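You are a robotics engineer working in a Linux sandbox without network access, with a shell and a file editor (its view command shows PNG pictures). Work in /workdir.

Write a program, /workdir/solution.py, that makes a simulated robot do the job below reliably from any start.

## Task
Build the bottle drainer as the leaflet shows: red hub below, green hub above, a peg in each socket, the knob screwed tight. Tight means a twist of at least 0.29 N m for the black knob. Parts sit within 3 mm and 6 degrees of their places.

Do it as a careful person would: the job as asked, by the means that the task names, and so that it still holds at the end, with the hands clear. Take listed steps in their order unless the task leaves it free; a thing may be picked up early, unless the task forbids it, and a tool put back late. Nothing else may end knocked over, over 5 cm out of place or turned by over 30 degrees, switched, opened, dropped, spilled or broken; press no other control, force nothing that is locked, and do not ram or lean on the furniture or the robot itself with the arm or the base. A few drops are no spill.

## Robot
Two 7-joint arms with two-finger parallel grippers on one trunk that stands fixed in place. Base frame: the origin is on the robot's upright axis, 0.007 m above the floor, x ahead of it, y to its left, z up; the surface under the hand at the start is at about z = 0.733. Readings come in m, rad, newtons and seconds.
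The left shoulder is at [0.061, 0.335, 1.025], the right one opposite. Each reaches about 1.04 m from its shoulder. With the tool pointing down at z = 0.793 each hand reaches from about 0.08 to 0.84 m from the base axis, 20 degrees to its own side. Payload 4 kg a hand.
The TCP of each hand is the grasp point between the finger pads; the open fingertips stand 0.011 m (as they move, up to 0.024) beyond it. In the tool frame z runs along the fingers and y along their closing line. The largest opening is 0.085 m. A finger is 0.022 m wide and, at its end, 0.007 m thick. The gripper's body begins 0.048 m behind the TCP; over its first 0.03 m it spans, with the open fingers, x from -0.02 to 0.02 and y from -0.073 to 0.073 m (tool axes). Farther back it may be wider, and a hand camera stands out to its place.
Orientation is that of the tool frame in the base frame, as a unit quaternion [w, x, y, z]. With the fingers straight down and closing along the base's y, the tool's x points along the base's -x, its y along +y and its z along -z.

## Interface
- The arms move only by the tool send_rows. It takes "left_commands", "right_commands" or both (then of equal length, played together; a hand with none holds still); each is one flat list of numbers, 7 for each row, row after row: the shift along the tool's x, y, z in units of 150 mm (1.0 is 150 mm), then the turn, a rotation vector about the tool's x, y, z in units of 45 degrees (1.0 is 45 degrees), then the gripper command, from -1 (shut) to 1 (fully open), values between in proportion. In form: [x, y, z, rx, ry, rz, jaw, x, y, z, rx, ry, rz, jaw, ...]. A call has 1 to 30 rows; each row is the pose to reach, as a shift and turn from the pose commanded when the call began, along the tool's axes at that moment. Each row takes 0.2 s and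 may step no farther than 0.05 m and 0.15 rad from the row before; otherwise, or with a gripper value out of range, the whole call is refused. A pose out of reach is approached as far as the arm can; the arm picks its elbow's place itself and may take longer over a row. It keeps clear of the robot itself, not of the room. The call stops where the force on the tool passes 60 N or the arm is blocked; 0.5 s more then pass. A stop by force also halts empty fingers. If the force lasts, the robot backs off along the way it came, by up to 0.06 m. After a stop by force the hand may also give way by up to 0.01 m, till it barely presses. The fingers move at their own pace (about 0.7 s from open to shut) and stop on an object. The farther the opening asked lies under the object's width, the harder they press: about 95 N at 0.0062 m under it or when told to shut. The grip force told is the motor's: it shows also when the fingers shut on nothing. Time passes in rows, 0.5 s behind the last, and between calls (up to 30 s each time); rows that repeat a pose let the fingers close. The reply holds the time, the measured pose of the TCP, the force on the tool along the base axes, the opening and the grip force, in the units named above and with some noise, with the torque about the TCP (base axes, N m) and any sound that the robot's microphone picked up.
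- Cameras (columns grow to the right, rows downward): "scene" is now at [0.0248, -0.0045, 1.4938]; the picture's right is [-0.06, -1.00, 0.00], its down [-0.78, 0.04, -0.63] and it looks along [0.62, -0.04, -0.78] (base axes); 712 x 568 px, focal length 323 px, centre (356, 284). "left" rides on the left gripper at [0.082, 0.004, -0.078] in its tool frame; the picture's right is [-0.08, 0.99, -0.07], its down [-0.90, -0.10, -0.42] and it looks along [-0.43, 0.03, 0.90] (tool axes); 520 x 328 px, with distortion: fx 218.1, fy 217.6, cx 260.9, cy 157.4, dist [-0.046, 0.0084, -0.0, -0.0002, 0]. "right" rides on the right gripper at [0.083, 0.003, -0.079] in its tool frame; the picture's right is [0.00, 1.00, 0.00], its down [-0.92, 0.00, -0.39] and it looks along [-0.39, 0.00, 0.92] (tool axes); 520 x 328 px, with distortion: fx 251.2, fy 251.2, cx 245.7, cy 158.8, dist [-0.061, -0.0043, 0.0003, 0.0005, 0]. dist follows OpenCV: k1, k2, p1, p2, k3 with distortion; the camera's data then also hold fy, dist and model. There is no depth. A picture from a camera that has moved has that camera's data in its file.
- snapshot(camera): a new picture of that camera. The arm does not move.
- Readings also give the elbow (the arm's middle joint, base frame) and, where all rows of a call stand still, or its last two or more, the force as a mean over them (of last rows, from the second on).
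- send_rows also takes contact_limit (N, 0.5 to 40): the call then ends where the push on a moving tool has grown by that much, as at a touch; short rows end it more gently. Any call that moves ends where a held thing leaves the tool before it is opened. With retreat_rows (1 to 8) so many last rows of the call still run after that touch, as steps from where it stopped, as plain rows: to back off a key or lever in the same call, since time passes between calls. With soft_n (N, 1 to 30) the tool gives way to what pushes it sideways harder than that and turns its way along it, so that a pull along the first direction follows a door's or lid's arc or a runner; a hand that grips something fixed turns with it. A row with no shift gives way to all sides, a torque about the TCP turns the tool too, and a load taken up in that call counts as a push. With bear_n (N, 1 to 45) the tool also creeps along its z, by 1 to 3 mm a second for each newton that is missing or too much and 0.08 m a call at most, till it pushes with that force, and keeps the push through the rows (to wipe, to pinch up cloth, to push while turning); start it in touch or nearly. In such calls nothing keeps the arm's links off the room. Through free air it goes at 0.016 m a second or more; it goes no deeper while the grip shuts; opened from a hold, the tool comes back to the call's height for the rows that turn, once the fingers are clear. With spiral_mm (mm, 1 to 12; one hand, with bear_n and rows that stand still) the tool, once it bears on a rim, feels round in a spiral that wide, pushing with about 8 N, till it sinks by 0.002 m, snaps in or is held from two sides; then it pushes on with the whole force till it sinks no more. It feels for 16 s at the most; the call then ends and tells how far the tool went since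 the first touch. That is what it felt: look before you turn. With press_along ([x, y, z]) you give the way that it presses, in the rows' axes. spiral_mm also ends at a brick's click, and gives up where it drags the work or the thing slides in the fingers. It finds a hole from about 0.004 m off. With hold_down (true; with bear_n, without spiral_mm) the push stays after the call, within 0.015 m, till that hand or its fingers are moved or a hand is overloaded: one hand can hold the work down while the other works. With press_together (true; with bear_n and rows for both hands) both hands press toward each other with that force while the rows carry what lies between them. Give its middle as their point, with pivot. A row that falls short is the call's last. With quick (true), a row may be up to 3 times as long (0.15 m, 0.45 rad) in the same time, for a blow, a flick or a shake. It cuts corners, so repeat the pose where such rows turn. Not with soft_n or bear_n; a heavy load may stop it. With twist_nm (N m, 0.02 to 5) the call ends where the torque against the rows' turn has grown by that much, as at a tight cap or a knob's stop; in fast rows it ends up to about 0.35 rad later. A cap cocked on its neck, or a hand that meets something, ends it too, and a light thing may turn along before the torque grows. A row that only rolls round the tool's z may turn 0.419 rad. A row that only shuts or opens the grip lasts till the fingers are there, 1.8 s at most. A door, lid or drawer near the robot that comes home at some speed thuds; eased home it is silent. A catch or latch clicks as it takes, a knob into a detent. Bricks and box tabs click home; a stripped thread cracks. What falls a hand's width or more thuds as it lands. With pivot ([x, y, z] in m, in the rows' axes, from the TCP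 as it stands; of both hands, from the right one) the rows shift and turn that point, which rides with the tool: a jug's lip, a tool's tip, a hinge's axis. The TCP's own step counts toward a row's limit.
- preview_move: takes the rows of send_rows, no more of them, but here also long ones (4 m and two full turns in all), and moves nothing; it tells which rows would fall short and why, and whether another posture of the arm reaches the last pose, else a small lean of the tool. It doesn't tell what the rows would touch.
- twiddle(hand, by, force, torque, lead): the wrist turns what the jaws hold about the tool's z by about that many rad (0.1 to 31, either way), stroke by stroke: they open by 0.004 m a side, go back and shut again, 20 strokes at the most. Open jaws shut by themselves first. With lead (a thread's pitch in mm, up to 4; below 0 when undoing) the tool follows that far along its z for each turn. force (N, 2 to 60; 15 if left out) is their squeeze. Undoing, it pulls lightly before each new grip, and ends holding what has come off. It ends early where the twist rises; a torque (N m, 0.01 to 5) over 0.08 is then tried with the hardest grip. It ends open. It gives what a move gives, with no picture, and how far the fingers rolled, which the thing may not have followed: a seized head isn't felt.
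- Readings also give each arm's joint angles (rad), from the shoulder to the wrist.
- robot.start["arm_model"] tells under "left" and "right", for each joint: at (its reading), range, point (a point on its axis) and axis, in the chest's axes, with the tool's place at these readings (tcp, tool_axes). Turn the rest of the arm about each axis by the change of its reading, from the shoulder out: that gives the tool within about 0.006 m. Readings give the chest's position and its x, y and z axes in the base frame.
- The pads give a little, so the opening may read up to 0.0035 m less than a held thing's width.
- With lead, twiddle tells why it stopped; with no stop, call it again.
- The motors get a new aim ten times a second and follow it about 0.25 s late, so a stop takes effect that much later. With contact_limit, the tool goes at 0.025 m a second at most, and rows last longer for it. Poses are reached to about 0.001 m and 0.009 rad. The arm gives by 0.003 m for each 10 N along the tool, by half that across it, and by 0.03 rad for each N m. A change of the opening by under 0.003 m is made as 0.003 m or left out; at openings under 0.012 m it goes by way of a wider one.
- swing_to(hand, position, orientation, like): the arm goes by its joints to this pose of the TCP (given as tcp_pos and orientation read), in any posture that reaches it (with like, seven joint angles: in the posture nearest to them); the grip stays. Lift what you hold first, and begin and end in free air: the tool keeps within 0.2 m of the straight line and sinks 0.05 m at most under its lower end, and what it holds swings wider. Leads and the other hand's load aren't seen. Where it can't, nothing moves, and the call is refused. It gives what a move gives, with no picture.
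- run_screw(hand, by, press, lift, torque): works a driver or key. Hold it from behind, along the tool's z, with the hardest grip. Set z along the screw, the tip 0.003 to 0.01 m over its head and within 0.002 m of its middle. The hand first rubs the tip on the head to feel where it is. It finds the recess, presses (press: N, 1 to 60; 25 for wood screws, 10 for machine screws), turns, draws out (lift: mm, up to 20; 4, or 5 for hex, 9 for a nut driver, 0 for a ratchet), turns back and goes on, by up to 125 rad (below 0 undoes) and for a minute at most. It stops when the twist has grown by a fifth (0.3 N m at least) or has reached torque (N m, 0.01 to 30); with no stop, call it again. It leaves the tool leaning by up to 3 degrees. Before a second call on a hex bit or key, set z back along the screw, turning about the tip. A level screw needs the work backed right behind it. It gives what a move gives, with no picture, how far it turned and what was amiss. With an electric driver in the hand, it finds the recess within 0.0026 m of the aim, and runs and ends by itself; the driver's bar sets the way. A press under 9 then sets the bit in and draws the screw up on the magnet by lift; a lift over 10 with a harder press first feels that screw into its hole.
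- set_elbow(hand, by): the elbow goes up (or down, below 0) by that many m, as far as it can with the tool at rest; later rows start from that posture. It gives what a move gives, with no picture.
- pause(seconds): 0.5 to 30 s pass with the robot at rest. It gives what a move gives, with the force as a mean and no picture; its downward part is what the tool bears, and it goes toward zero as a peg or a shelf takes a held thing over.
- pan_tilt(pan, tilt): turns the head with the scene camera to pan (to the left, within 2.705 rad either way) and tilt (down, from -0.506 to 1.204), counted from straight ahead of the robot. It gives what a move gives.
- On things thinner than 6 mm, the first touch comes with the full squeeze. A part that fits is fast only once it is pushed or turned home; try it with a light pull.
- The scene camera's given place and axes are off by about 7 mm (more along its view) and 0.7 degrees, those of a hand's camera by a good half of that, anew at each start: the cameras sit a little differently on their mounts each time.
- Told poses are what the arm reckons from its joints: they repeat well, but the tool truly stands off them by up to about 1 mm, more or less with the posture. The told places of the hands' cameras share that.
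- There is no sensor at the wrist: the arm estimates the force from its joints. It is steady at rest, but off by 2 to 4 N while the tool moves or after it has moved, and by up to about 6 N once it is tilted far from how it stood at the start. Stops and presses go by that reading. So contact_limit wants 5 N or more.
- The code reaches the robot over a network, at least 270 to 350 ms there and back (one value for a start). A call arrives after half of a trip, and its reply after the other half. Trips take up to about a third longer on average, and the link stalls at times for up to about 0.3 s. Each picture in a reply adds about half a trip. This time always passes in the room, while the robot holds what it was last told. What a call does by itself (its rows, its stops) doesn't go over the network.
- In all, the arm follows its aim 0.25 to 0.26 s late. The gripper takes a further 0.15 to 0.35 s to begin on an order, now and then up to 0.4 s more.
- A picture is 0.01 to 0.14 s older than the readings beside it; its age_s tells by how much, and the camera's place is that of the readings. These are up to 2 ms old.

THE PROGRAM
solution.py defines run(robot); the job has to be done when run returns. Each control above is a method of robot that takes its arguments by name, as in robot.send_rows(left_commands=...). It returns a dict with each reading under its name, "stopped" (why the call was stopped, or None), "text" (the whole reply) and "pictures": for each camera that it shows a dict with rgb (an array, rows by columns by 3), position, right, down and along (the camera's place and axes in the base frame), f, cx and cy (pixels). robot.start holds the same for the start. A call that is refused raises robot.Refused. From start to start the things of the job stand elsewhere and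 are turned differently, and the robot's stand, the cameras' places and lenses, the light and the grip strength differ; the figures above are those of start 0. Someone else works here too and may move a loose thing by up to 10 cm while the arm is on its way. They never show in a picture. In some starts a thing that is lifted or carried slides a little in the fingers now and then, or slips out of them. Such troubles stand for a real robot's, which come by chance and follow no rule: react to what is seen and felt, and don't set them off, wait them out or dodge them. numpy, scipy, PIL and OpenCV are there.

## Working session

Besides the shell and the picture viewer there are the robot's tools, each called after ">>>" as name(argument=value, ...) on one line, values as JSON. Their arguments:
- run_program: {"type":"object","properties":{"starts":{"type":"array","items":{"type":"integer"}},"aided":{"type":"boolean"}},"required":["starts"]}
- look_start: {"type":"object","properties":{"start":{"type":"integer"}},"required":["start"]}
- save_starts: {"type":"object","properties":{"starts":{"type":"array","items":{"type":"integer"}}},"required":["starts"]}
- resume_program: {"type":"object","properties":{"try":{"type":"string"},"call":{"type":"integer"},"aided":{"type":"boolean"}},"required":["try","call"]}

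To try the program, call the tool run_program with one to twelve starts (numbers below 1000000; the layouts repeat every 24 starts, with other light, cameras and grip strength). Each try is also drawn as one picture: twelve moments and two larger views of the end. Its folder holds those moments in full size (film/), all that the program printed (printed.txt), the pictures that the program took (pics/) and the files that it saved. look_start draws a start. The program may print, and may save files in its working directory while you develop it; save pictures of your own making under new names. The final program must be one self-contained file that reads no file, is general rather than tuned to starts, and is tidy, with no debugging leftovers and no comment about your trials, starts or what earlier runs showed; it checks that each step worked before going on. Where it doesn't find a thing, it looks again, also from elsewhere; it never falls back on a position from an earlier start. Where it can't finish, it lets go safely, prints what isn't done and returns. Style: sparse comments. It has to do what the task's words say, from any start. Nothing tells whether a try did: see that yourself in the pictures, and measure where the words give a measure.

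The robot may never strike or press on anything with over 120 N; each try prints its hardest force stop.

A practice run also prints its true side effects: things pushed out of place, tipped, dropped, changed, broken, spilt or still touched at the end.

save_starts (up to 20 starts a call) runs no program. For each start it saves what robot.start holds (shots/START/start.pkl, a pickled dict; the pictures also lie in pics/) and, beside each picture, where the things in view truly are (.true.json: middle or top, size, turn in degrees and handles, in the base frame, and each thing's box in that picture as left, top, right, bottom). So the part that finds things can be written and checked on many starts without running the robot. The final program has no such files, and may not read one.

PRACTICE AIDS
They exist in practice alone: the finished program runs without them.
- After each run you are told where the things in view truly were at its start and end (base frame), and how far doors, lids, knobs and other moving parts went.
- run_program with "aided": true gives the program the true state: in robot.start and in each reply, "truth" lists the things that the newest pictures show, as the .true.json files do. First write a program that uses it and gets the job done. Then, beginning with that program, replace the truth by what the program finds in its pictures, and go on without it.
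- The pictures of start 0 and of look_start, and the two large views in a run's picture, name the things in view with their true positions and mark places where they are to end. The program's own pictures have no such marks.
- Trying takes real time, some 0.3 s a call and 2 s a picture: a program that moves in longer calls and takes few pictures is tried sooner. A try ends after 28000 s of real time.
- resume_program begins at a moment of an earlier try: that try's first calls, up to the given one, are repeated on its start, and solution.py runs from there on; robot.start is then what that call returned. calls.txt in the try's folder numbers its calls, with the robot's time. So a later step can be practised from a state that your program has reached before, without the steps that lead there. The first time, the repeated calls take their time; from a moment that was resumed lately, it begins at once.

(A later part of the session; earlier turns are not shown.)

```bash
cd /workdir; cat src/10_geometry.py src/20_parts.py src/30_vision.py
```

```text
"""Builds the bottle drainer: red hub, six pegs, green hub, six pegs, knob."""
from collections import Counter
from contextlib import suppress
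from functools import cached_property
from itertools import combinations_with_replacement, product
from operator import itemgetter

import cv2
import numpy as np
from scipy.spatial.transform import Rotation

HANDS = ("left", "right")
X, Y, UP = np.eye(3)
DOWN = np.diag([-1.0, 1.0, -1.0])
rad = np.radians
norm = np.linalg.norm
first = itemgetter(0)


# ---------------------------------------------------------------- geometry

def unit(v):
    v = np.asarray(v, float)
    return v / np.maximum(norm(v, axis=-1, keepdims=True), 1e-12)


def rot(vector):
    return Rotation.from_rotvec(vector).as_matrix()


def rotvec(matrix):
    return Rotation.from_matrix(matrix).as_rotvec()


def about(axis, angle):
    return rot(np.multiply.outer(angle, axis))


def heading(angle):
    return np.stack([np.cos(angle), np.sin(angle), np.zeros_like(angle)], -1)


def wrap(angle, period=2 * np.pi):
    return (angle + period / 2) % period - period / 2


def angle_between(a, b):
    return np.arccos(np.clip(np.sum(a * b, -1), -1, 1))


def turn_onto(a, b):
    """Rotation vector of the shortest turn from direction a to direction b."""
    return unit(np.cross(a, b)) * angle_between(a, b)[..., None]


def slab(origin, direction, half):
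    direction = np.where(np.abs(direction) < 1e-12, 1e-12, direction)
    a, b = (-half - origin) / direction, (half - origin) / direction
    return np.minimum(a, b), np.maximum(a, b)


class Cylinder:
    def __init__(self, a, b, radius):
        self.a, self.b, self.radius = np.asarray(a, float), np.asarray(b, float), radius
        self.centre = (self.a + self.b) / 2
        self.half = norm(self.b - self.a) / 2
        self.axis = (self.b - self.centre) / self.half
        self.bound = np.hypot(self.half, radius)

    def placed(self, p, R, scale=1.0):
        return Cylinder(p + R @ self.a * scale, p + R @ self.b * scale, self.radius * scale)

    def distance(self, points):
        d = points - self.centre
        along = d @ self.axis
        radial = np.sqrt(np.maximum(np.einsum("...i,...i", d, d) - along ** 2, 0)) - self.radius
        axial = np.abs(along) - self.half
        return np.where((radial > 0) & (axial > 0), np.sqrt(radial ** 2 + axial ** 2), np.maximum(radial, axial))

    def hides(self, points, eye, skin):
        o, d = points - self.centre, eye - points
        oz, dz = o @ self.axis, d @ self.axis
        a = np.einsum("ij,ij->i", d, d) - dz ** 2 + 1e-12
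        b = np.einsum("ij,ij->i", o, d) - oz * dz
        disc = b * b - a * (np.einsum("ij,ij->i", o, o) - oz ** 2 - (self.radius - skin) ** 2)
        root = np.sqrt(np.maximum(disc, 0))
        enter, leave = slab(oz, dz, self.half - skin)
        enter, leave = np.maximum(enter, (-b - root) / a), np.minimum(leave, (-b + root) / a)
        return np.minimum(leave, 1) > np.maximum(enter, 0)

    def outline(self, eye, count):
        """Points and tangents of the two silhouette lines."""
        d = eye - self.centre
        d = d - self.axis * (d @ self.axis)
        c = min(self.radius / max(norm(d), 1e-9), 1.0)
        d = unit(d) * self.radius
        side = np.cross(self.axis, d) * np.sqrt(1 - c * c)
        points, tangents = line(self.a + c * d, self.b + c * d, count)
        return np.vstack([points + side, points - side]), np.vstack([tangents, tangents])


class Box:
    def __init__(self, centre, half, R=np.eye(3)):
        self.centre, self.half, self.R = np.asarray(centre, float), np.asarray(half, float), R
        self.bound = norm(half)

    def placed(self, p, R, scale=1.0):
        return Box(p + R @ self.centre * scale, self.half * scale, R @ self.R)

    def distance(self, points):
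        d = np.abs((points - self.centre) @ self.R) - self.half
        outside = np.maximum(d, 0)
        deepest = np.maximum(np.maximum(d[..., 0], d[..., 1]), d[..., 2])
        return np.sqrt(np.einsum("...i,...i", outside, outside)) + np.minimum(deepest, 0)

    def hides(self, points, eye, skin):
        enter, leave = slab((points - self.centre) @ self.R, (eye - points) @ self.R, self.half - skin)
        return np.minimum(leave.min(1), 1) > np.maximum(enter.max(1), 0)


def hidden(points, eye, solids, skin=0.0004):
    mask = np.zeros(len(points), bool)
    if len(points) == 0:
        return mask
    middle = points.mean(0)
    spread = norm(points - middle, axis=1).max()
    sight = eye - middle
    for solid in solids:
        offset = solid.centre - middle
        if norm(offset - sight * min(max(offset @ sight / (sight @ sight), 0), 1)) < spread + solid.bound:
            mask |= solid.hides(points, eye, skin)
    return mask


def line(a, b, count):
    steps = np.arange(1, count + 1) / (count + 1)
    return a + np.outer(steps, b - a), np.tile(unit(b - a), (count, 1))


def circle(centre, radius, count, axis=UP):
    spokes = heading(np.arange(count) * 2 * np.pi / count) @ rot(turn_onto(UP, axis)).T
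    return centre + radius * spokes, np.cross(axis, spokes)


def loop(corners, count):
    return [line(a, b, count) for a, b in zip(corners, np.roll(corners, -1, 0))]


def polygon(height, radius, sides, phase=0.0):
    return height * UP + radius * heading(phase + np.arange(sides) * 2 * np.pi / sides)


# ---------------------------------------------------------------- the parts, at nominal size

PEG_LENGTH, PEG_RADIUS, PEG_CHAMFER = 0.125, 0.006, 0.002
HUB_HEIGHT, HUB_RADIUS = 0.085, 0.0225
SOCKET_RING, SOCKET_HEIGHT, SOCKET_LEAN, SOCKET_DEPTH = 0.0458, 0.038, rad(40), 0.0277
TRAY_RADIUS, TRAY_RIM, TRAY_FLOOR, BOSS_TOP = 0.108, 0.0245, 0.0105, 0.030
POST_TOP, STUD_TOP = 0.200, 0.211
KNOB_HEIGHT, KNOB_RADIUS, KNOB_ENTRY, THREAD_PITCH = 0.034, 0.021, 0.0033, 0.00125
BLOCK_HALF, BLOCK_FLOOR = np.array([0.070, 0.044, 0.019]), 0.008
BLOCK_HOLES = np.array([[x, y, BLOCK_FLOOR] for x in (-0.05, 0, 0.05) for y in (-0.024, 0.024)])
PAD_HALF = np.array([0.0106, 0.0035, 0.01845])
GRAZE = 0.003  # how much closer than to other things the fingers may come to a surface that parts lie on


class Shape:
    """Sharp edges, round limbs (cylinder, samples) and solids of a part; origin at its foot."""

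    def __init__(self, edges, limbs, solids, height, period, bulk=None):
        self.points = np.vstack([e[0] for e in edges])
        self.tangents = np.vstack([e[1] for e in edges])
        self.limbs, self.solids, self.bulk = limbs, solids, bulk or solids
        self.height, self.period = height, period


def socket(index):
    """Mouth and frame (z outward) of a hub's socket."""
    turn = about(UP, index * np.pi / 3)
    return turn @ [SOCKET_RING, 0, SOCKET_HEIGHT], turn @ about(Y, SOCKET_LEAN)


def hub_shape(bore_phase):
    body = Cylinder(0 * UP, HUB_HEIGHT * UP, HUB_RADIUS)
    edges = [circle(body.b, HUB_RADIUS, 36), circle(body.a, HUB_RADIUS, 12)]
    edges += loop(polygon(HUB_HEIGHT, 0.0132, 6, bore_phase), 4)
    limbs = [(body, 10)]
    for mouth, frame in map(socket, range(6)):
        axis = frame[:, 2]
        edges += [circle(mouth, 0.010, 12, axis), circle(mouth, 0.0064, 10, axis)]
        limbs.append((Cylinder(mouth - 0.034 * axis, mouth, 0.010), 5))
    return Shape(edges, limbs, [limb for limb, _ in limbs], HUB_HEIGHT, np.pi / 3)


def base_shape():
    foot, shoulder = polygon(BOSS_TOP, 0.0127, 6), polygon(0.195, 0.0127, 6)
    stud = Cylinder(POST_TOP * UP, STUD_TOP * UP, 0.004)
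    edges = [circle(TRAY_RIM * UP, TRAY_RADIUS, 72), circle(TRAY_FLOOR * UP, 0.0958, 30),
             circle(0.027 * UP, 0.036, 20), circle(stud.b, stud.radius, 6)]
    edges += loop(shoulder, 5) + loop(polygon(POST_TOP, 0.0088, 6), 2)
    edges += [line(a, b, 10) for a, b in zip(foot, shoulder)]
    post = [Box(0.0975 * UP, [0.00635, 0.011, 0.0975], about(UP, k * np.pi / 3)) for k in range(3)]
    solids = post + [Cylinder(0 * UP, 0.027 * UP, 0.036), Cylinder(0.1 * UP, POST_TOP * UP, 0.0078), stud]
    solids += [Box(R @ [0.1015, 0, 0.012], [0.001, 0.0275, 0.0115], R) for R in about(UP, rad(np.arange(0, 360, 30)))]
    rim = polygon(TRAY_RIM - 0.008, TRAY_RADIUS - 0.005, 12)
    bulk = [Cylinder(0 * UP, (TRAY_FLOOR - GRAZE) * UP, TRAY_RADIUS), Cylinder(0 * UP, BOSS_TOP * UP, 0.036),
            Cylinder(0 * UP, POST_TOP * UP, 0.0125), stud]
    bulk += [Cylinder(a, b, 0.008) for a, b in zip(rim, np.roll(rim, 1, 0))]
    return Shape(edges, [(stud, 2)], solids, STUD_TOP, np.pi / 3, bulk)


def peg_shape():
    rod, whole = (Cylinder(inset * UP, (PEG_LENGTH - inset) * UP, PEG_RADIUS) for inset in (PEG_CHAMFER, 0))
    core = Cylinder(whole.a, whole.b, PEG_RADIUS - PEG_CHAMFER)
    ends = [circle(end, part.radius, 12) for part in (rod, core) for end in (part.a, part.b)]
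    return Shape(ends, [(rod, 16)], [rod, core], PEG_LENGTH, None, [whole])


def knob_shape():
    top, under = polygon(KNOB_HEIGHT - 0.0003, KNOB_RADIUS - 0.0003, 8), polygon(0.017, KNOB_RADIUS - 0.0003, 8)
    edges = loop(top, 5) + loop(under, 2) + [circle(0 * UP, 0.0168, 24)]
    edges += [line(a, b, 2) for a, b in zip(under, top)]
    head = Cylinder(0.017 * UP, KNOB_HEIGHT * UP, 0.0194)
    solids = [head, Cylinder(0 * UP, 0.004 * UP, 0.0168), Cylinder(0 * UP, 0.02 * UP, 0.013)]
    return Shape(edges, [], solids, KNOB_HEIGHT, np.pi / 4, [Cylinder(0 * UP, head.b, 0.02)])


def block_shape():
    top = np.array([[1, 1, 2], [1, -1, 2], [-1, -1, 2], [-1, 1, 2]]) * BLOCK_HALF
    holes = [circle(hole * [1, 1, 0] + top[0] * UP, 0.0068, 8) for hole in BLOCK_HOLES]
    box, lowered = (Box((BLOCK_HALF - inset) * UP, BLOCK_HALF) for inset in (0, GRAZE))
    return Shape(loop(top, 8) + holes, [], [box], 2 * BLOCK_HALF[2], np.pi, [lowered])


def fingertip(width):
    """How far the fingertips stand beyond the TCP at this opening."""
    return np.sqrt(0.05715 ** 2 - (width / 2 - 0.005) ** 2) - 0.0323


def finger_shape(width):
    tip, edges, solids = fingertip(width), [], []
    for side in (-1, 1):
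        pad = Box([0, side * (width / 2 + PAD_HALF[1]), tip - PAD_HALF[2]], PAD_HALF)
        for a, b, count in (((0.7, -1, 1), (-0.7, -1, 1), 10), ((1, -0.47, 0.8), (1, -0.47, -1), 12),
                            ((1, 1, 0.8), (1, 1, -1), 12), ((-1, -1, 0.8), (-1, -1, -1), 12),
                            ((1, -0.47, -1), (1, 1, -1), 5)):
            edges.append(line(*(pad.centre + PAD_HALF * [1, side, 1] * np.array([a, b])), count))
        solids += [pad,
                   Box([0, side * (width / 2 + 0.012), tip - 0.03], [0.008, 0.005, 0.022]),
                   Box([0, side * (width / 2 + 0.018), tip - 0.072], [0.014, 0.016, 0.034]),
                   Box([0, side * (width / 2 + 0.026), tip - 0.08], [0.02, 0.026, 0.032])]
    return Shape(edges, [], solids, 0.0, None)


def leaflet_shape():
    """An A3 board that leans back along its x, before the wall."""
    lean = about(Y, rad(30))
    corners = np.array([[0, 0.21, 0], [0, -0.21, 0], [0, -0.21, 0.297], [0, 0.21, 0.297]]) @ lean.T
    board = Box(lean @ [0.01, 0, 0.1485], [0.01, 0.21, 0.1485], lean)
    prop, wall = Box([0.11, 0, 0.05], [0.05, 0.21, 0.05]), Box([0.33, 0, 0.5], [0.1, 0.6, 0.5])
    return Shape(loop(corners, 30), [], [board], 0.257, 2 * np.pi,
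                 [Box(board.centre, board.half + 0.004, lean), prop, wall])


BASE, PEG, KNOB, BLOCK, LEAFLET = base_shape(), peg_shape(), knob_shape(), block_shape(), leaflet_shape()
BORES = {hub_shape(phase): phase for phase in (np.pi / 6, 0.0)}
RED_HUB, GREEN_HUB = BORES


class Thing:
    """A shape at a pose. It may sit in a seat on another thing; fitted means that it is found to be home there."""

    def __init__(self, name, shape, p, R, scale):
        self.name, self.shape, self.p, self.R, self.scale = name, shape, np.array(p, float), R, scale
        self.seat, self.fitted = None, False

    def at(self, p, R=None):
        return Thing(self.name, self.shape, p, self.R if R is None else R, self.scale)

    def placed(self, p, R):
        return self.at(p + R @ self.p, R @ self.R)

    def seen_from(self, p, R):
        return self.at((self.p - p) @ R, R.T @ self.R)

    def take_pose(self, other):
        self.p, self.R = other.p, rot(rotvec(other.R))

    def point(self, local):
        return self.p + np.asarray(local) @ self.R.T * self.scale

    def nudge(self, shift, turn, pivot):
        R = rot(turn)
        self.p, self.R = pivot + shift + R @ (self.p - pivot), R @ self.R

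    def aligned(self, axis):
        return self.at(self.p, rot(turn_onto(self.axis, axis)) @ self.R)

    def flipped(self):
        return self.at(self.top, self.R @ about(Y, np.pi))

    @cached_property
    def seats(self):
        if self.shape is BLOCK:
            return [Seat(self, PEG, hole, np.eye(3), 2 * BLOCK_HALF[2] - BLOCK_FLOOR) for hole in BLOCK_HOLES]
        if self.shape in BORES:
            return [Seat(self, PEG, p - SOCKET_DEPTH * R[:, 2], R, SOCKET_DEPTH) for p, R in map(socket, range(6))]
        if self.shape is BASE:
            hubs = [Seat(self, hub, level * UP, about(UP, -BORES[hub]), STUD_TOP - level, np.pi / 3)
                    for hub, level in ((RED_HUB, BOSS_TOP), (GREEN_HUB, BOSS_TOP + HUB_HEIGHT))]
            return hubs + [Seat(self, KNOB, (STUD_TOP - KNOB_ENTRY) * UP, np.eye(3), KNOB_ENTRY)]
        return []

    @property
    def root(self):
        return self if self.seat is None else self.seat.host.root

    @property
    def axis(self):
        return self.R[:, 2]

    @property
    def fallen(self):
        return self.seat is None and bool(self.axis[2] < 0.95)

    @property
    def top(self):
        return self.point(UP * self.shape.height)

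    @property
    def middle(self):
        return (self.p + self.top) / 2

    @property
    def solids(self):
        return [s.placed(self.p, self.R, self.scale) for s in self.shape.solids]

    @property
    def bulk(self):
        return [s.placed(self.p, self.R, self.scale) for s in self.shape.bulk]

    def contour(self, eye):
        """Edge points and tangents that the thing itself doesn't hide from the eye."""
        local_eye = (eye - self.p) @ self.R / self.scale
        limbs = [limb.outline(local_eye, count) for limb, count in self.shape.limbs]
        points = np.vstack([self.shape.points] + [limb[0] for limb in limbs])
        tangents = np.vstack([self.shape.tangents] + [limb[1] for limb in limbs])
        keep = ~hidden(points, local_eye, self.shape.solids)
        return self.point(points[keep]), tangents[keep] @ self.R.T


TABLE = Thing("table", None, np.zeros(3), np.eye(3), 1.0)


class Seat:
    """A place on a host that takes one shape; it goes in by depth, in any turn that is a multiple of period."""

    def __init__(self, host, takes, p, R, depth, period=None):
        self.host, self.takes, self.p, self.R = host, takes, p, R
        self.depth, self.period = depth * host.scale, period

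    @property
    def way_out(self):
        return UP if self.host is TABLE else self.host.R @ self.R[:, 2]

    def holding(self, thing):
< truncated lines 367-382 >
...       beside = norm(thing.p - self.host.point(self.p) - height * self.way_out)
        return beside < 0.008 and -0.01 < height < self.depth and angle_between(thing.axis, self.way_out) < 0.25


def group(parts):
    """The parts as one rigid thing, in the frame of the first."""
    host, edges, limbs, solids = parts[0], [], [], []
    if len(parts) == 1:
        return host
    for part in parts:
        p, R = (part.p - host.p) @ host.R / host.scale, host.R.T @ part.R
        edges.append((p + part.shape.points @ R.T, part.shape.tangents @ R.T))
        limbs += [(limb.placed(p, R), count) for limb, count in part.shape.limbs]
        solids += [solid.placed(p, R) for solid in part.shape.solids]
    shape = Shape(edges, limbs, solids, host.shape.height, host.shape.period)
    return Thing(host.name, shape, host.p, host.R, host.scale)


# ---------------------------------------------------------------- pictures and edge fitting

EDGE_BINS = 12
STILL = np.zeros((1, 3))


def tool_pose(reply, hand):
    w, x, y, z = reply[hand + "_orientation"]
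    return np.array(reply[hand + "_tcp_pos"], float), Rotation.from_quat([x, y, z, w]).as_matrix()


def shoulder_of(reply, hand):
    local = np.array([0.06, 0.33 if hand == "left" else -0.33, 0.0])
    return np.array(reply["chest position"]) + local


def arm_solids(reply, hand):
    p, R = tool_pose(reply, hand)
    shoulder, elbow, wrist = shoulder_of(reply, hand), np.array(reply[hand + "_elbow"]), p - 0.31 * R[:, 2]
    fore = 0.055 * unit(wrist - elbow)
    return [Cylinder(shoulder - 0.3 * UP, shoulder + 0.06 * UP, 0.075), Cylinder(shoulder, elbow, 0.07),
            Cylinder(elbow - fore, wrist + fore, 0.07), Cylinder(wrist, p - 0.07 * R[:, 2], 0.06),
            Box([0, 0, -0.03], [0.022, 0.075, 0.056]).placed(p, R),
            Box([0.05, 0, -0.125], [0.052, 0.05, 0.067]).placed(p, R)]


def sample(image, uv, mode=cv2.INTER_LINEAR):
    flat = uv.reshape(-1, 2).astype(np.float32)
    padded = np.vstack([flat, np.zeros((-len(flat) % 512, 2), np.float32)]).reshape(-1, 512, 2)
    values = cv2.remap(image, padded, None, mode, borderMode=cv2.BORDER_REPLICATE)
    return values.reshape(-1, *image.shape[2:])[:len(flat)].reshape(uv.shape[:-1] + image.shape[2:])


def told_pose(picture):
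    u, _, vt = np.linalg.svd(np.column_stack([picture["right"], picture["down"], picture["along"]]))
    return np.array(picture["position"], float), u @ vt


class Camera:
    """fix corrects the told pose (shift, then turn); tool is the TCP in the told camera frame."""

    def __init__(self, start, name):
        self.name, self.fix = name, np.zeros(6)
        if name in HANDS:
            (eye, axes), (p, R) = told_pose(start["pictures"][name]), tool_pose(start, name)
            self.tool = (p - eye) @ axes, axes.T @ R
            self.eye, self.axes = (eye - p) @ R, R.T @ axes


class View:
    def __init__(self, camera, picture, readings):
        self.camera, self.told, self.rgb = camera, told_pose(picture), np.asarray(picture["rgb"], np.uint8)
        self.focal = np.array([picture["f"], picture.get("fy", picture["f"])])
        self.centre = np.array([picture["cx"], picture["cy"]])
        self.dist = np.array(picture.get("dist", np.zeros(5)), float)
        self.size = np.array(self.rgb.shape[1::-1])
        self.wobble = np.zeros(6)
        self.robot = [s for hand in HANDS if hand != camera.name for s in arm_solids(readings, hand)]
        self.fingers = None
        if camera.name in HANDS:
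            eye, axes = self.told
            self.tool = eye + axes @ camera.tool[0], axes @ camera.tool[1]
            self.fingers = Thing("fingers", finger_shape(readings[camera.name + "_width"]), *self.tool, 1.0)
            self.robot += [Box(s.centre, s.half + 0.0015, s.R) for s in self.fingers.solids]
        self.place()

    def place(self, wobble=True):
        fix = self.camera.fix + self.wobble * wobble
        self.eye, self.R = self.told[0] + self.told[1] @ fix[:3], self.told[1] @ rot(fix[3:])

    def project(self, points):
        q = (points - self.eye) @ self.R
        depth = np.maximum(q[..., 2], 1e-3)
        x, y = q[..., 0] / depth, q[..., 1] / depth
        k1, k2, p1, p2, k3 = self.dist
        r = np.minimum(x * x + y * y, 3.5)
        gain = 1 + r * (k1 + r * (k2 + r * k3))
        x, y = np.clip(x, -5, 5), np.clip(y, -5, 5)
        return np.stack([x * gain + 2 * p1 * x * y + p2 * (r + 2 * x * x),
                         y * gain + 2 * p2 * x * y + p1 * (r + 2 * y * y)], -1) * self.focal + self.centre

    def rays(self, uv):
        flat = ((np.asarray(uv, float) - self.centre) / self.focal).reshape(-1, 1, 2)
        xy = cv2.undistortPoints(flat, np.eye(3), self.dist).reshape(-1, 2)
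        return unit(np.column_stack([xy, np.ones(len(xy))]) @ self.R.T)

    def inside(self, uv, margin=3):
        return np.all((uv >= margin) & (uv <= self.size - 1 - margin), -1)

    def sees(self, points, solids=()):
        return self.inside(self.project(points)) & ~hidden(points, self.eye, [*self.robot, *solids])

    def covered(self, solids):
        """A mask of the pixels that show the robot or one of the solids, and of the picture's border."""
        uv = np.stack(np.meshgrid(*(np.arange(0.5, side, 2) for side in self.size)), -1)
        far = self.eye + 1.5 * self.rays(uv)
        mask = hidden(far, self.eye, self.robot + solids, -0.002).reshape(uv.shape[:2]) | ~self.inside(uv, 5)
        return cv2.resize(mask.astype(np.uint8), self.rgb.shape[1::-1], interpolation=cv2.INTER_NEAREST) > 0

    def contour(self, thing, solids=(), masked=True):
        """Visible edge points of a thing with their pixels and normals in the picture."""
        points, tangents = thing.contour(self.eye)
        if masked:
            keep = self.sees(points, solids)
            points, tangents = points[keep], tangents[keep]
        uv = self.project(points)
        return points, uv, unit(self.project(points + 1e-4 * tangents) - uv)[:, ::-1] * [1, -1]

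    @cached_property
    def smooth(self):
        return cv2.GaussianBlur(self.rgb.astype(np.float32), (0, 0), 0.7)

    @cached_property
    def gradient(self):
        gx, gy = (cv2.Scharr(self.smooth, cv2.CV_32F, i, 1 - i) / 32 for i in (1, 0))
        xx, yy, xy = (np.einsum("ijk,ijk->ij", a, b) for a, b in ((gx, gx), (gy, gy), (gx, gy)))
        return np.sqrt((xx + yy + np.hypot(xx - yy, 2 * xy)) / 2), np.arctan2(2 * xy, xx - yy) / 2

    @cached_property
    def grain(self):
        return max(float(np.percentile(self.gradient[0][::3, ::3], 35)), 0.6)

    @cached_property
    def edge_distance(self):
        """For each edge direction, the distance in pixels to the nearest such edge."""
        strength, direction = self.gradient
        dx, dy = ((50 * strength * f(direction)).astype(np.int16) for f in (np.cos, np.sin))
        edges = cv2.Canny(dx, dy, 50 * 1.9 * self.grain, 50 * 3.2 * self.grain, L2gradient=True) > 0
        layers = []
        for k in range(EDGE_BINS):
            blank = np.ones(edges.shape, np.uint8)
            blank[edges] = np.abs(wrap(direction[edges] - k * np.pi / EDGE_BINS, np.pi)) > rad(20)
            layers.append(cv2.distanceTransform(blank, cv2.DIST_L2, 3))
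        return np.minimum(layers, 20).astype(np.float16)

    def support(self, uv, normals, tolerance):
        bins = np.round(np.arctan2(normals[:, 1], normals[:, 0]) / np.pi * EDGE_BINS).astype(int) % EDGE_BINS
        pixel = np.clip(np.round(uv).astype(int), 0, self.size - 1)
        gap = self.edge_distance[bins, pixel[..., 1], pixel[..., 0]].astype(np.float32)
        return np.exp(-(np.maximum(gap - 0.5, 0) / tolerance) ** 2) * self.inside(uv, 0)

    def matches(self, thing, reach, solids=(), masked=True):
        """Edge points, their pixel offsets to the picture's edges, weights and d(offset)/d(point)."""
        points, uv, normals = self.contour(thing, solids, masked)
        if len(points) == 0:
            return points, np.zeros(0), np.zeros(0), points
        steps = np.arange(-reach - 1, reach + 1.01, 0.25)
        across = np.array([-1, 0, 1])[:, None, None, None] * (normals[:, ::-1] * [1, -1])[:, None]
        profile = sample(self.smooth, uv[:, None] + steps[:, None] * normals[:, None] + across, cv2.INTER_CUBIC)
        slope = norm((profile[:, :, 4:] - profile[:, :, :-4]).mean(0), axis=2)
        before, here, after, steps = slope[:, :-2], slope[:, 1:-1], slope[:, 2:], steps[3:-3]
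        merit = ((here > before) & (here >= after)) * np.sqrt(here) * np.exp(-(steps / reach) ** 2)
        best = np.arange(len(uv)), merit.argmax(1)
        a, b, c = before[best], here[best], after[best]
        offsets = steps[best[1]] + np.clip(0.125 * (a - c) / np.minimum(a - 2 * b + c, -1e-6), -0.25, 0.25)
        weights = np.clip((b / self.grain - 1.5) / 3, 0, 1) * (merit[best] > 0)
        moved = self.project(points[:, None] + 1e-5 * np.eye(3)) - uv[:, None]
        return points, offsets, weights, np.einsum("ijk,ik->ij", moved, normals) / 1e-5


def robust_step(J, offsets, weights, reach, sigma, state):
    """One reweighted least-squares step; sigma is the prior on the summed steps in state."""
    J, step = J * sigma, np.zeros(len(sigma))
    for width in (1.0, 0.7, 0.5, 0.35, 0.35):
        w = weights / (1 + ((offsets - J @ step) / (width * reach)) ** 2) ** 2
        step = np.linalg.solve(J.T @ (J * w[:, None]) + np.eye(len(sigma)), J.T @ (w * offsets) - state / sigma)
    return step * sigma


def refine(thing, views, solids, sigma, axes=np.eye(3), pivot=None, reaches=(3, 2, 1.5, 1.5)):
    """Fits the pose to the edges. sigma: allowed shifts along and turns about the given axes."""
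    thing, sigma, state = thing.at(thing.p), np.maximum(sigma, 1e-7), np.zeros(6)
    pivot = thing.p if pivot is None else pivot
    for reach in reaches:
        points, offsets, weights, pull = map(np.concatenate, zip(*(v.matches(thing, reach, solids) for v in views)))
        J = np.hstack([pull @ axes, np.cross(points - pivot, pull) @ axes])
        step = robust_step(J, offsets, weights, reach, sigma, state)
        state += step
        thing.nudge(axes @ step[:3], axes @ step[3:], pivot)
    return thing


def agreement(thing, views, solids):
    """Share of the visible outline that the pictures confirm, and the share that is visible."""
    confirmed = visible = total = 0
    for view in views:
        _, uv, normals = view.contour(thing, solids)
        confirmed += view.support(uv, normals, 1.0).sum()
        visible += len(uv)
        total = max(total, len(thing.contour(view.eye)[0]))
    return confirmed / max(visible, 10), visible / total


def better(usual, other, views, solids, margin):
    """The usual fit, unless the other one is clearly better."""
    return other if agreement(other, views, solids)[0] > agreement(usual, views, solids)[0] + margin else usual


def surest(guesses, views, solids):
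    """The guess that the pictures confirm best, with its score; one that is mostly hidden counts less."""
    ratings = [agreement(guess, views, solids) for guess in guesses]
    scores = [score * min(seen / 0.6, 1) for score, seen in ratings]
    return max(zip(scores, guesses), key=first, default=(0.0, None))


def best_shift(guesses, views, solids, shifts, tolerance):
    """The best of all guesses, each tried at all the shifts, with its score."""
    best = -1.0, None
    for guess in guesses:
        score, count = np.zeros(len(shifts)), 0
        for view in views:
            points, _, normals = view.contour(guess, solids)
            thin = slice(None, None, 1 + len(points) * len(shifts) // 150000)
            score += view.support(view.project(points[thin] + shifts[:, None]), normals[thin], tolerance).sum(1)
            count += len(points[thin])
        score /= max(count, 10)
        if score.max() > best[0]:
            best = score.max(), guess.at(guess.p + shifts[score.argmax()])
    return best


def best_pose(guess, views, solids, shifts, turns, pivot, tolerance):
    """The best of a guess's small shifts and turns about the pivot; of equals, the first."""
    guesses = [guess.at(pivot + R @ (guess.p - pivot), R @ guess.R) for R in rot(np.array(turns))]
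    return best_shift(guesses, views, solids, shifts, tolerance)[1]


def spread(limit, step):
    """Values from -limit to limit, the smallest first."""
    return sorted(np.linspace(-limit, limit, 2 * int(np.ceil(limit / step)) + 1), key=abs)


def disc(radius, step, u=X, v=Y):
    """Grid points within a disc, the nearest first."""
    n = int(radius / step + 0.5)
    grid = np.array(sorted(product(range(-n, n + 1), repeat=2), key=lambda g: g[0] ** 2 + g[1] ** 2))
    return grid[norm(grid, axis=1) <= n + 0.5] * step @ np.array([u, v])


def calibrate(views, things, reaches):
    """Adjusts the camera mounts, the table height, the parts' size and their places together."""
    cameras = list(dict.fromkeys(v.camera for v in views))
    first_mount = 2 + 3 * len(things)
    first_view = first_mount + 6 * len(cameras)
    sigma = np.array([0.02, 0.1] + [0.05, 0.05, 0.5] * len(things)
                     + ([0.008] * 3 + [0.015] * 3) * len(cameras) + ([0.0005] * 3 + [0.001] * 3) * len(views))
    state = np.zeros(len(sigma))
    for reach in reaches:
        state[first_mount:] = np.concatenate([c.fix for c in cameras] + [v.wobble for v in views])
        blocks = []
        for k, view in enumerate(views):
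            mount = first_mount + 6 * cameras.index(view.camera)
            for i, thing in enumerate(things + [view.fingers] * (view.fingers is not None)):
                on_table = thing is not view.fingers
                view.place(wobble=on_table)
                others = [s for other in things if other is not thing for s in other.solids]
                points, offsets, weights, pull = view.matches(thing, reach, others, masked=on_table)
                J = np.zeros((len(points), len(sigma)))
                J[:, mount:mount + 6] = -np.hstack([pull @ view.R, np.cross(points - view.eye, pull) @ view.R])
                if on_table:
                    lever = points - thing.p
                    J[:, 0], J[:, 1] = pull[:, 2], np.sum(pull * lever, 1) / thing.scale
                    J[:, 2 + 3 * i:5 + 3 * i] = np.column_stack([pull[:, :2], np.cross(lever, pull)[:, 2]])
                    J[:, first_view + 6 * k:first_view + 6 * k + 6] = J[:, mount:mount + 6]
                blocks.append((J, offsets, weights))
        step = robust_step(*map(np.concatenate, zip(*blocks)), reach, sigma, state)
        for i, thing in enumerate(things):
            dx, dy, turn = step[2 + 3 * i:5 + 3 * i]
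            thing.nudge(np.array([dx, dy, step[0]]), turn * UP, thing.p)
            thing.scale += step[1]
        for camera, change in zip(cameras, step[first_mount:first_view].reshape(-1, 6)):
            camera.fix += change
        for view, change in zip(views, step[first_view:].reshape(-1, 6)):
            view.wobble += change
            view.place()
```

```bash
cd /workdir; sed -n 208,232p src/20_parts.py; cat src/40_search.py
```

```text
        self.depth, self.period = depth * host.scale, period

    @property
    def way_out(self):
        return UP if self.host is TABLE else self.host.R @ self.R[:, 2]

    def holding(self, thing):
        return thing.at(self.host.point(self.p), self.host.R @ self.R)

    def resting(self, thing):
        """The part as it lies here once let go: a leaning peg sags in its socket."""
        goal = self.holding(thing)
        thing = thing.aligned(goal.axis).at(goal.p)
        if self.host.shape in BORES:
            thing.nudge(0, rad(3.9) * np.cross(UP, thing.axis), thing.point(SOCKET_DEPTH / 2 * UP))
        return thing

    def height(self, thing):
        return (thing.p - self.host.point(self.p)) @ self.way_out

    def contains(self, thing):
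        height = self.height(thing)
        beside = norm(thing.p - self.host.point(self.p) - height * self.way_out)
        return beside < 0.008 and -0.01 < height < self.depth and angle_between(thing.axis, self.way_out) < 0.25

# ---------------------------------------------------------------- finding things

CELL = 0.004
GRID = np.stack(np.meshgrid(np.arange(0.16, 1.12, CELL), np.arange(-0.8, 0.8, CELL), [0.0], indexing="ij"), -1)[:, :, 0]
SURE, LIKELY = 0.7, 0.55
# how freely a fit may shift and turn a thing
STANDING = np.array([0.01, 0.01, 0.0007, 0, 0, 0.2])
LYING = np.array([0.01, 0.01, 0, 0, 0, 0.2])
SETTLED = np.array([0.0015, 0.0015, 0.0003, 0, 0, 0.02])
SEATED = np.array([0.0005, 0.0005, 0.002, 0.02, 0.02, 0.05])
GRIPPED = np.array([0.001, 0.0003, 0.001, 0.006, 0.01, 0.006])
FREE = np.array([0.005, 0.005, 0.005, 0.2, 0.2, 0.2])
# colour, height at which it shows, radius of the patch, radius of its surroundings
LOOKS = {"base": ("red", 0.02, 0.09, 0.135), "red hub": ("red", 0.04, 0.035, 0.075),
         "green hub": ("green", 0.04, 0.035, 0.075), "knob": ("black", 0.02, 0.02, 0.04),
         "peg": ("white", 0.006, 0.006, 0.03)}


def tint(view, colour):
    """How red, green, white or black each pixel is."""
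    r, g, b = np.moveaxis(np.log(view.smooth + 10), 2, 0)
    if colour == "red":
        return r - g
    if colour == "green":
        return g - r
    if colour == "white":
        return np.minimum(np.minimum(r, g), b)
    return 0.5 * b - 1.5 * np.maximum(r, g)


def peak_cells(score, radius, count):
    """The grid cells of the highest local maxima."""
    size = 2 * int(radius / CELL) + 1
    cells = np.argwhere((score >= cv2.dilate(score, np.ones((size, size)))) & (score > 0))
    return sorted(map(tuple, cells), key=lambda cell: -score[cell])[:count]


def shifted(plan, offset):
    move = np.array([[1, 0, -offset[1] / CELL], [0, 1, -offset[0] / CELL]])
    return cv2.warpAffine(plan, move, plan.shape[1::-1], borderMode=cv2.BORDER_REPLICATE)


def in_sight(view, z, solids):
    coarse = GRID[::2, ::2] + z * UP
    mask = view.sees(coarse.reshape(-1, 3), solids).reshape(coarse.shape[:2]).astype(np.uint8)
    return cv2.resize(mask, GRID.shape[1::-1], interpolation=cv2.INTER_NEAREST) > 0


def spots(view, colour, z, inner, outer, solids, count):
    """Places at height z where a patch of that colour stands out from its surroundings."""
    plan = sample(tint(view, colour), view.project(GRID + z * UP))
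    fine = cv2.GaussianBlur(plan, (0, 0), 1.2)
    around = np.sort([shifted(fine, offset) for offset in polygon(0, outer, 12)], 0)
    score = (cv2.GaussianBlur(plan, (0, 0), inner / CELL / 2) - around[8]) * in_sight(view, z, solids)
    return [(GRID[cell] + z * UP, float(score[cell])) for cell in peak_cells(score, outer / 2, count)]


def settle(guess, views, solids, radius, yaw_range=None, sigma=STANDING):
    """Searches round a guess, sliding it over the table and turning it, then fits it closely."""
    pixel = min(norm(guess.middle - v.eye) / v.focal[0] for v in views)
    arm = max(norm((guess.point(guess.shape.points) - guess.middle)[:, :2], axis=1).max(), 0.01)
    step = max(2 * pixel, radius / 10)
    if yaw_range is None:
        yaw_range = (guess.shape.period or 0) / 2
    turns = np.outer(spread(yaw_range, 1.5 * step / arm), UP)
    found = best_pose(guess, views, solids, disc(radius, step), turns, guess.middle, step / pixel)
    if step > 3 * pixel:
        return settle(found, views, solids, 2 * step, min(yaw_range, 2 * step / arm), sigma)
    return refine(found, views, solids, sigma, pivot=found.middle)


def post_yaw(base, views, solids):
    """Turns the base to where its six-sided post fits best."""
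    guesses = [base.at(base.p, about(UP, a)) for a in rad(np.arange(0, 60, 3))]
    return best_shift(guesses, views, solids, disc(0.001, 0.0005), 1.0)[1]


def block_guesses(view, z, solids, count):
    """Places and turns at which six thin white uprights stand in two rows."""
    width = 2 * int(2 * PEG_RADIUS * view.focal[0] / (view.eye[2] - z - PEG_LENGTH)) + 1
    ridge = np.minimum(cv2.morphologyEx(tint(view, "white"), cv2.MORPH_TOPHAT, np.ones((width, width))), 0.7)
    layers = np.sort([sample(ridge, view.project(GRID + (z + h) * UP)) for h in np.linspace(0.045, 0.125, 8)], 0)
    below = sample(ridge, view.project(GRID + (z + 0.015) * UP))
    upright = cv2.GaussianBlur(layers[:6].mean(0) - 0.2 * below, (0, 0), 0.7) * in_sight(view, z + 0.08, solids)
    upright -= cv2.GaussianBlur(upright, (0, 0), 5)
    turns = about(UP, rad(np.arange(0, 180, 5)))
    scores = np.array([sum(shifted(upright, 0.97 * R @ hole) for hole in BLOCK_HOLES) for R in turns])
    return [(GRID[i, j] + z * UP, turns[scores[:, i, j].argmax()]) for i, j in peak_cells(scores.max(0), 0.03, count)]


def overlaps(thing, solids):
    centres = np.array([solid.centre for solid in thing.solids])
    return any(solid.distance(centres).min() < 0.002 for solid in solids)


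def sightings(model, view, table, solids):
    """Where the model may stand on the table in one picture, with scores, the best first."""
    model = model.aligned(UP).at([*model.p[:2], table])
    if model.name == "block":
        near = best_shift([model], [view], solids, disc(0.11, CELL), 2.0)[1]
        places = [(p, R @ about(UP, turn)) for p, R in block_guesses(view, table, solids, 8) for turn in (0, np.pi)]
        guesses = [(settle(model.at(*place), [view], solids, 0.012, 0.1), 0.5) for place in [(near.p, near.R), *places]]
    else:
        colour, height, inner, outer = LOOKS[model.name]
        guesses = [(settle(model.at(p - height * UP), [view], solids, 0.02), value)
                   for p, value in spots(view, colour, table + height, inner, outer, solids, 8)]
    scored = [(agreement(thing, [view], solids)[0] + min(value, 0.3) - 0.3, thing) for thing, value in guesses
              if not overlaps(thing, solids)]
    return sorted(scored, key=first, reverse=True)


def search(model, views, table, solids):
    """The sighting that all the pictures together confirm best, with its score."""
    best = 0.0, None
    for view in views:
        guesses = [settle(thing, views, solids, 0.008, 0.15)
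                   for score, thing in sightings(model, view, table, solids)[:4] if score > 0.45]
        best = max(best, surest(guesses, views, solids), key=first)
        if best[0] > SURE:
            break
    return best


def in_seat(thing, seat, views, solids):
    """The part fitted into the seat, as deep as the pictures show it to be."""
    home = refine(seat.resting(thing), views, solids, SEATED, seat.holding(thing).R)
    raised = best_shift([home], views, solids, np.outer(np.arange(0, seat.depth, 0.001), home.axis), 1.0)[1]
    return better(home, refine(raised, views, solids, SEATED, home.R), views, solids, 0.08)


class Traces:
    """Where pictures speak for a missing part (patches of its colour that nothing known accounts for) or against it."""

    def __init__(self, model, views, table, solids):
        self.views, self.table, self.solids, self.model = views, table, solids, model.seen_from(model.middle, model.R)
        rods = [*zip(self.model.bulk, [12] + [2] * 6)]
        self.centres, self.axes = np.hstack([line(rod.a, rod.b, count) for rod, count in rods])
        self.radii = np.array([[rod.radius] for rod, count in rods for _ in range(count)])
        colour, _, _, size = LOOKS[model.name]
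        alike = [solid for solid in solids if colour == "red" or solid.centre[2] > table + 0.03]
        self.maps = []
        for view in views:
            kernel = np.ones((2 * int(0.6 * size * view.focal[0] / (view.eye[2] - table)) + 1,) * 2)
            vote = np.minimum(cv2.morphologyEx(tint(view, colour), cv2.MORPH_TOPHAT, kernel) / 0.35 - 1, 1.5)
            vote[np.where(vote > 0, view.covered(alike), view.covered(solids))] = 0
            self.maps.append(cv2.GaussianBlur(vote, (0, 0), 0.7))

    def merit(self, middle, R):
        """How much more the part's outline holds of those patches than its surroundings do."""
        back = np.swapaxes(R, -1, -2)
        centres, axes, total = middle[..., None, :] + self.centres @ back, self.axes @ back, 0
        for votes, view in zip(self.maps, self.views):
            sides = np.multiply.outer([-0.5, 0.5, -1.7, 1.7], unit(np.cross(axes, centres - view.eye)) * self.radii)
            found = sample(votes, view.project(centres + sides))
            total += found[:2].mean(0) - np.maximum(found[2:], 0).mean(0)
        return np.where(centres[..., 2] > self.table, total, -1).mean(-1)

    def score(self, thing):
        """How sure it is that the part lies like this, by its edges and colour; it has to rest on something."""
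        centres, merit = thing.middle + self.centres @ thing.R.T, self.merit(thing.middle, thing.R)
        gaps = np.min([centres[:, 2] - self.table] + [solid.distance(centres) for solid in self.solids], 0)
        if np.min(gaps - self.radii[:, 0]) > 0.008 or merit < (0.8 if thing.shape is PEG else 0):
            return 0.0
        doubt = 0.08 * (thing.shape is PEG)  # many a straight edge looks like one
        return surest([thing], self.views, self.solids)[0] + 0.03 * (min(merit, 2.5) - 1) - doubt

    def guesses(self, rng, count=500):
        """Poses in any attitude that the pictures speak for together, found by random trial."""
        heights = np.arange(0.006, 0.2, 0.006)
        layers = GRID + (self.table + heights)[:, None, None, None] * UP
        odds = sum(sample(votes, view.project(layers)) for votes, view in zip(self.maps, self.views))
        odds = odds / (1 + 5 * heights[:, None, None]) * rng.uniform(0.9, 1, GRID.shape[:2])
        from_support = np.min([norm((GRID - solid.centre)[..., :2], axis=2) for solid in self.solids], 0)
        odds[heights > 0.05] *= from_support < 0.08
        seeds = [layers[odds[:, i, j].argmax(), i, j] for i, j in peak_cells(odds.max(0), 0.012, count // 3)]
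        if not seeds:
            return []
        P, R = np.resize(seeds, (count, 3)), rot(rng.normal(size=(12 * count, 3)) * 3)
        R[::2] = rot(turn_onto(R[::2, :, 2], unit(R[::2, :, 2] * [1, 1, 0]))) @ R[::2]
        R = R.reshape(count, -1, 3, 3)
        R = R[np.arange(count), self.merit(P[:, None], R).argmax(1)]
        merit = self.merit(P, R)
        for stride in np.geomspace(1, 0.08, 40):
            shifts, turns, slides = rng.normal(size=(3, count, 3)) * rng.random((3, count, 1)) * stride
            tried_P, tried_R = P + 0.008 * shifts + 0.04 * slides[:, :1] * R[:, :, 2], rot(0.8 * turns) @ R
            tried = self.merit(tried_P, tried_R)
            gain = tried > merit
            P[gain], R[gain], merit[gain] = tried_P[gain], tried_R[gain], tried[gain]
        guesses = []
        while len(guesses) < 24 and merit.max() > 0.2:
            i = merit.argmax()
            guesses.append(self.model.placed(P[i], R[i]))
            merit[(norm(P - P[i], axis=1) < 0.02) & (angle_between(R[:, :, 2], R[i, :, 2]) < 0.4)] = 0
        return guesses


def fit_freely(guess, views, solids, floors):
    """Fits a rough pose closely, first searching along and about the part's axis. A peg tends to lie flat."""
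    for _ in range(2):
        turns = np.outer(spread((guess.shape.period or 0) / 2, 0.1), guess.axis)
        guess = best_pose(guess, views, solids, np.outer(spread(0.015, 0.001), guess.axis), turns, guess.middle, 2.0)
        guess = refine(guess, views, solids, FREE, pivot=guess.middle, reaches=(4, 2.5, 1.5))
    if guess.shape is not PEG:
        return guess
    flat = guess.aligned(unit(guess.axis * [1, 1, 0]))
    sink = min(guess.middle[2] - PEG_RADIUS * guess.scale - floors, key=abs)
    if abs(guess.axis[2]) < 0.1 and abs(sink) < 0.007:
        flat = refine(flat.at(flat.p + guess.middle - flat.middle - sink * UP), views, solids, LYING, pivot=flat.middle)
        guess = better(flat, guess, views, solids, 0.08)
    guess = guess.flipped() if guess.axis[2] < 0 else guess
    return guess.at(guess.p, about(UP, np.arctan2(guess.axis[1], guess.axis[0]))).aligned(guess.axis)


def fit_in_grip(load, tool, views, solids, may_shift):
    """Fits a held part that may have turned between the pads, and shifted too."""
    p, R = tool
    pitches, rolls = (spread(0.5, 0.012), [0]) if load.shape is PEG else (spread(0.4, 0.08), spread(0.27, 0.09))
    turns = [pitch * R[:, 1] + roll * load.axis for pitch in pitches for roll in rolls]
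    shifts = disc(0.045, 0.002, R[:, 0], R[:, 2]) if may_shift else STILL
    found = best_pose(load, views, solids, shifts, turns, p, 2.5 if may_shift else 1.0)
    return refine(found, views, solids, GRIPPED * (3 if may_shift else [0.7, 1, 0.7, 1, 3, 1]), R, p)


def clutter(view, table, solids):
    """Cylinders over small things on the table that are not parts of the job."""
    plan = cv2.GaussianBlur(np.log(sample(view.smooth, view.project(GRID + (table + 0.02) * UP)) + 10), (0, 0), 1.5)
    unlike = np.sort([norm(plan - shifted(plan, offset), axis=2) for offset in polygon(0, 0.065, 12)], 0)[2]
    free = cv2.erode(in_sight(view, table + 0.02, solids).astype(np.uint8), np.ones((9, 9)))
    score = cv2.GaussianBlur(np.float32((unlike > 0.45) * free), (0, 0), 2.5) - 0.5
    feet = [GRID[cell] + table * UP for cell in peak_cells(score, 0.02, 20)]
    return [Cylinder(foot, foot + 0.1 * UP, 0.045) for foot in feet]


def find_leaflet(base, views, solids):
    """The board behind the base: bright within its outline and darker outside it."""
    best = -1.0, None
    shifts = disc(0.27, 0.008) + [0.25, 0, 0]
    for yaw in rad(np.arange(-45, 46, 3)):
        guess = Thing("leaflet", LEAFLET, base.p, about(UP, yaw), 1.0)
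        edge = guess.point(LEAFLET.points[::3])
        inward = 0.01 * np.cross(LEAFLET.tangents[::3], LEAFLET.solids[0].R[:, 0]) @ guess.R.T
        step = 0
        for view in views:
            white = tint(view, "white")
            inner, outer = (sample(white, view.project(edge + d + shifts[:, None])) for d in (inward, -inward))
            step = step + np.clip(inner - outer, -0.3, 0.6).mean(1) + 0.3 * inner.mean(1)
        if step.max() > best[0]:
            best = step.max(), guess.at(base.p + shifts[step.argmax()])
    return refine(best[1], views, solids, STANDING, reaches=(5, 3, 2))


def seat_camera(view):
    """First correction of a hand camera's place, from where it sees its own open fingers."""
    layers = [disc(0.01, 0.0008, *view.R.T[:2]) + depth * view.R[:, 2] for depth in np.arange(-0.016, 0.017, 0.002)]
    covering, view.robot = view.robot, []
    fingers = best_shift([view.fingers], [view], [], np.vstack(layers), 2.0)[1]
    fingers = refine(fingers, [view], [], [0.01] * 3 + [0.01] * 3)
    found = agreement(fingers, [view], [])[0] > 0.55
    view.robot = covering
    if found:
        view.camera.fix[:3] += (view.fingers.p - fingers.p) @ view.R
        view.place()
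    return found
```

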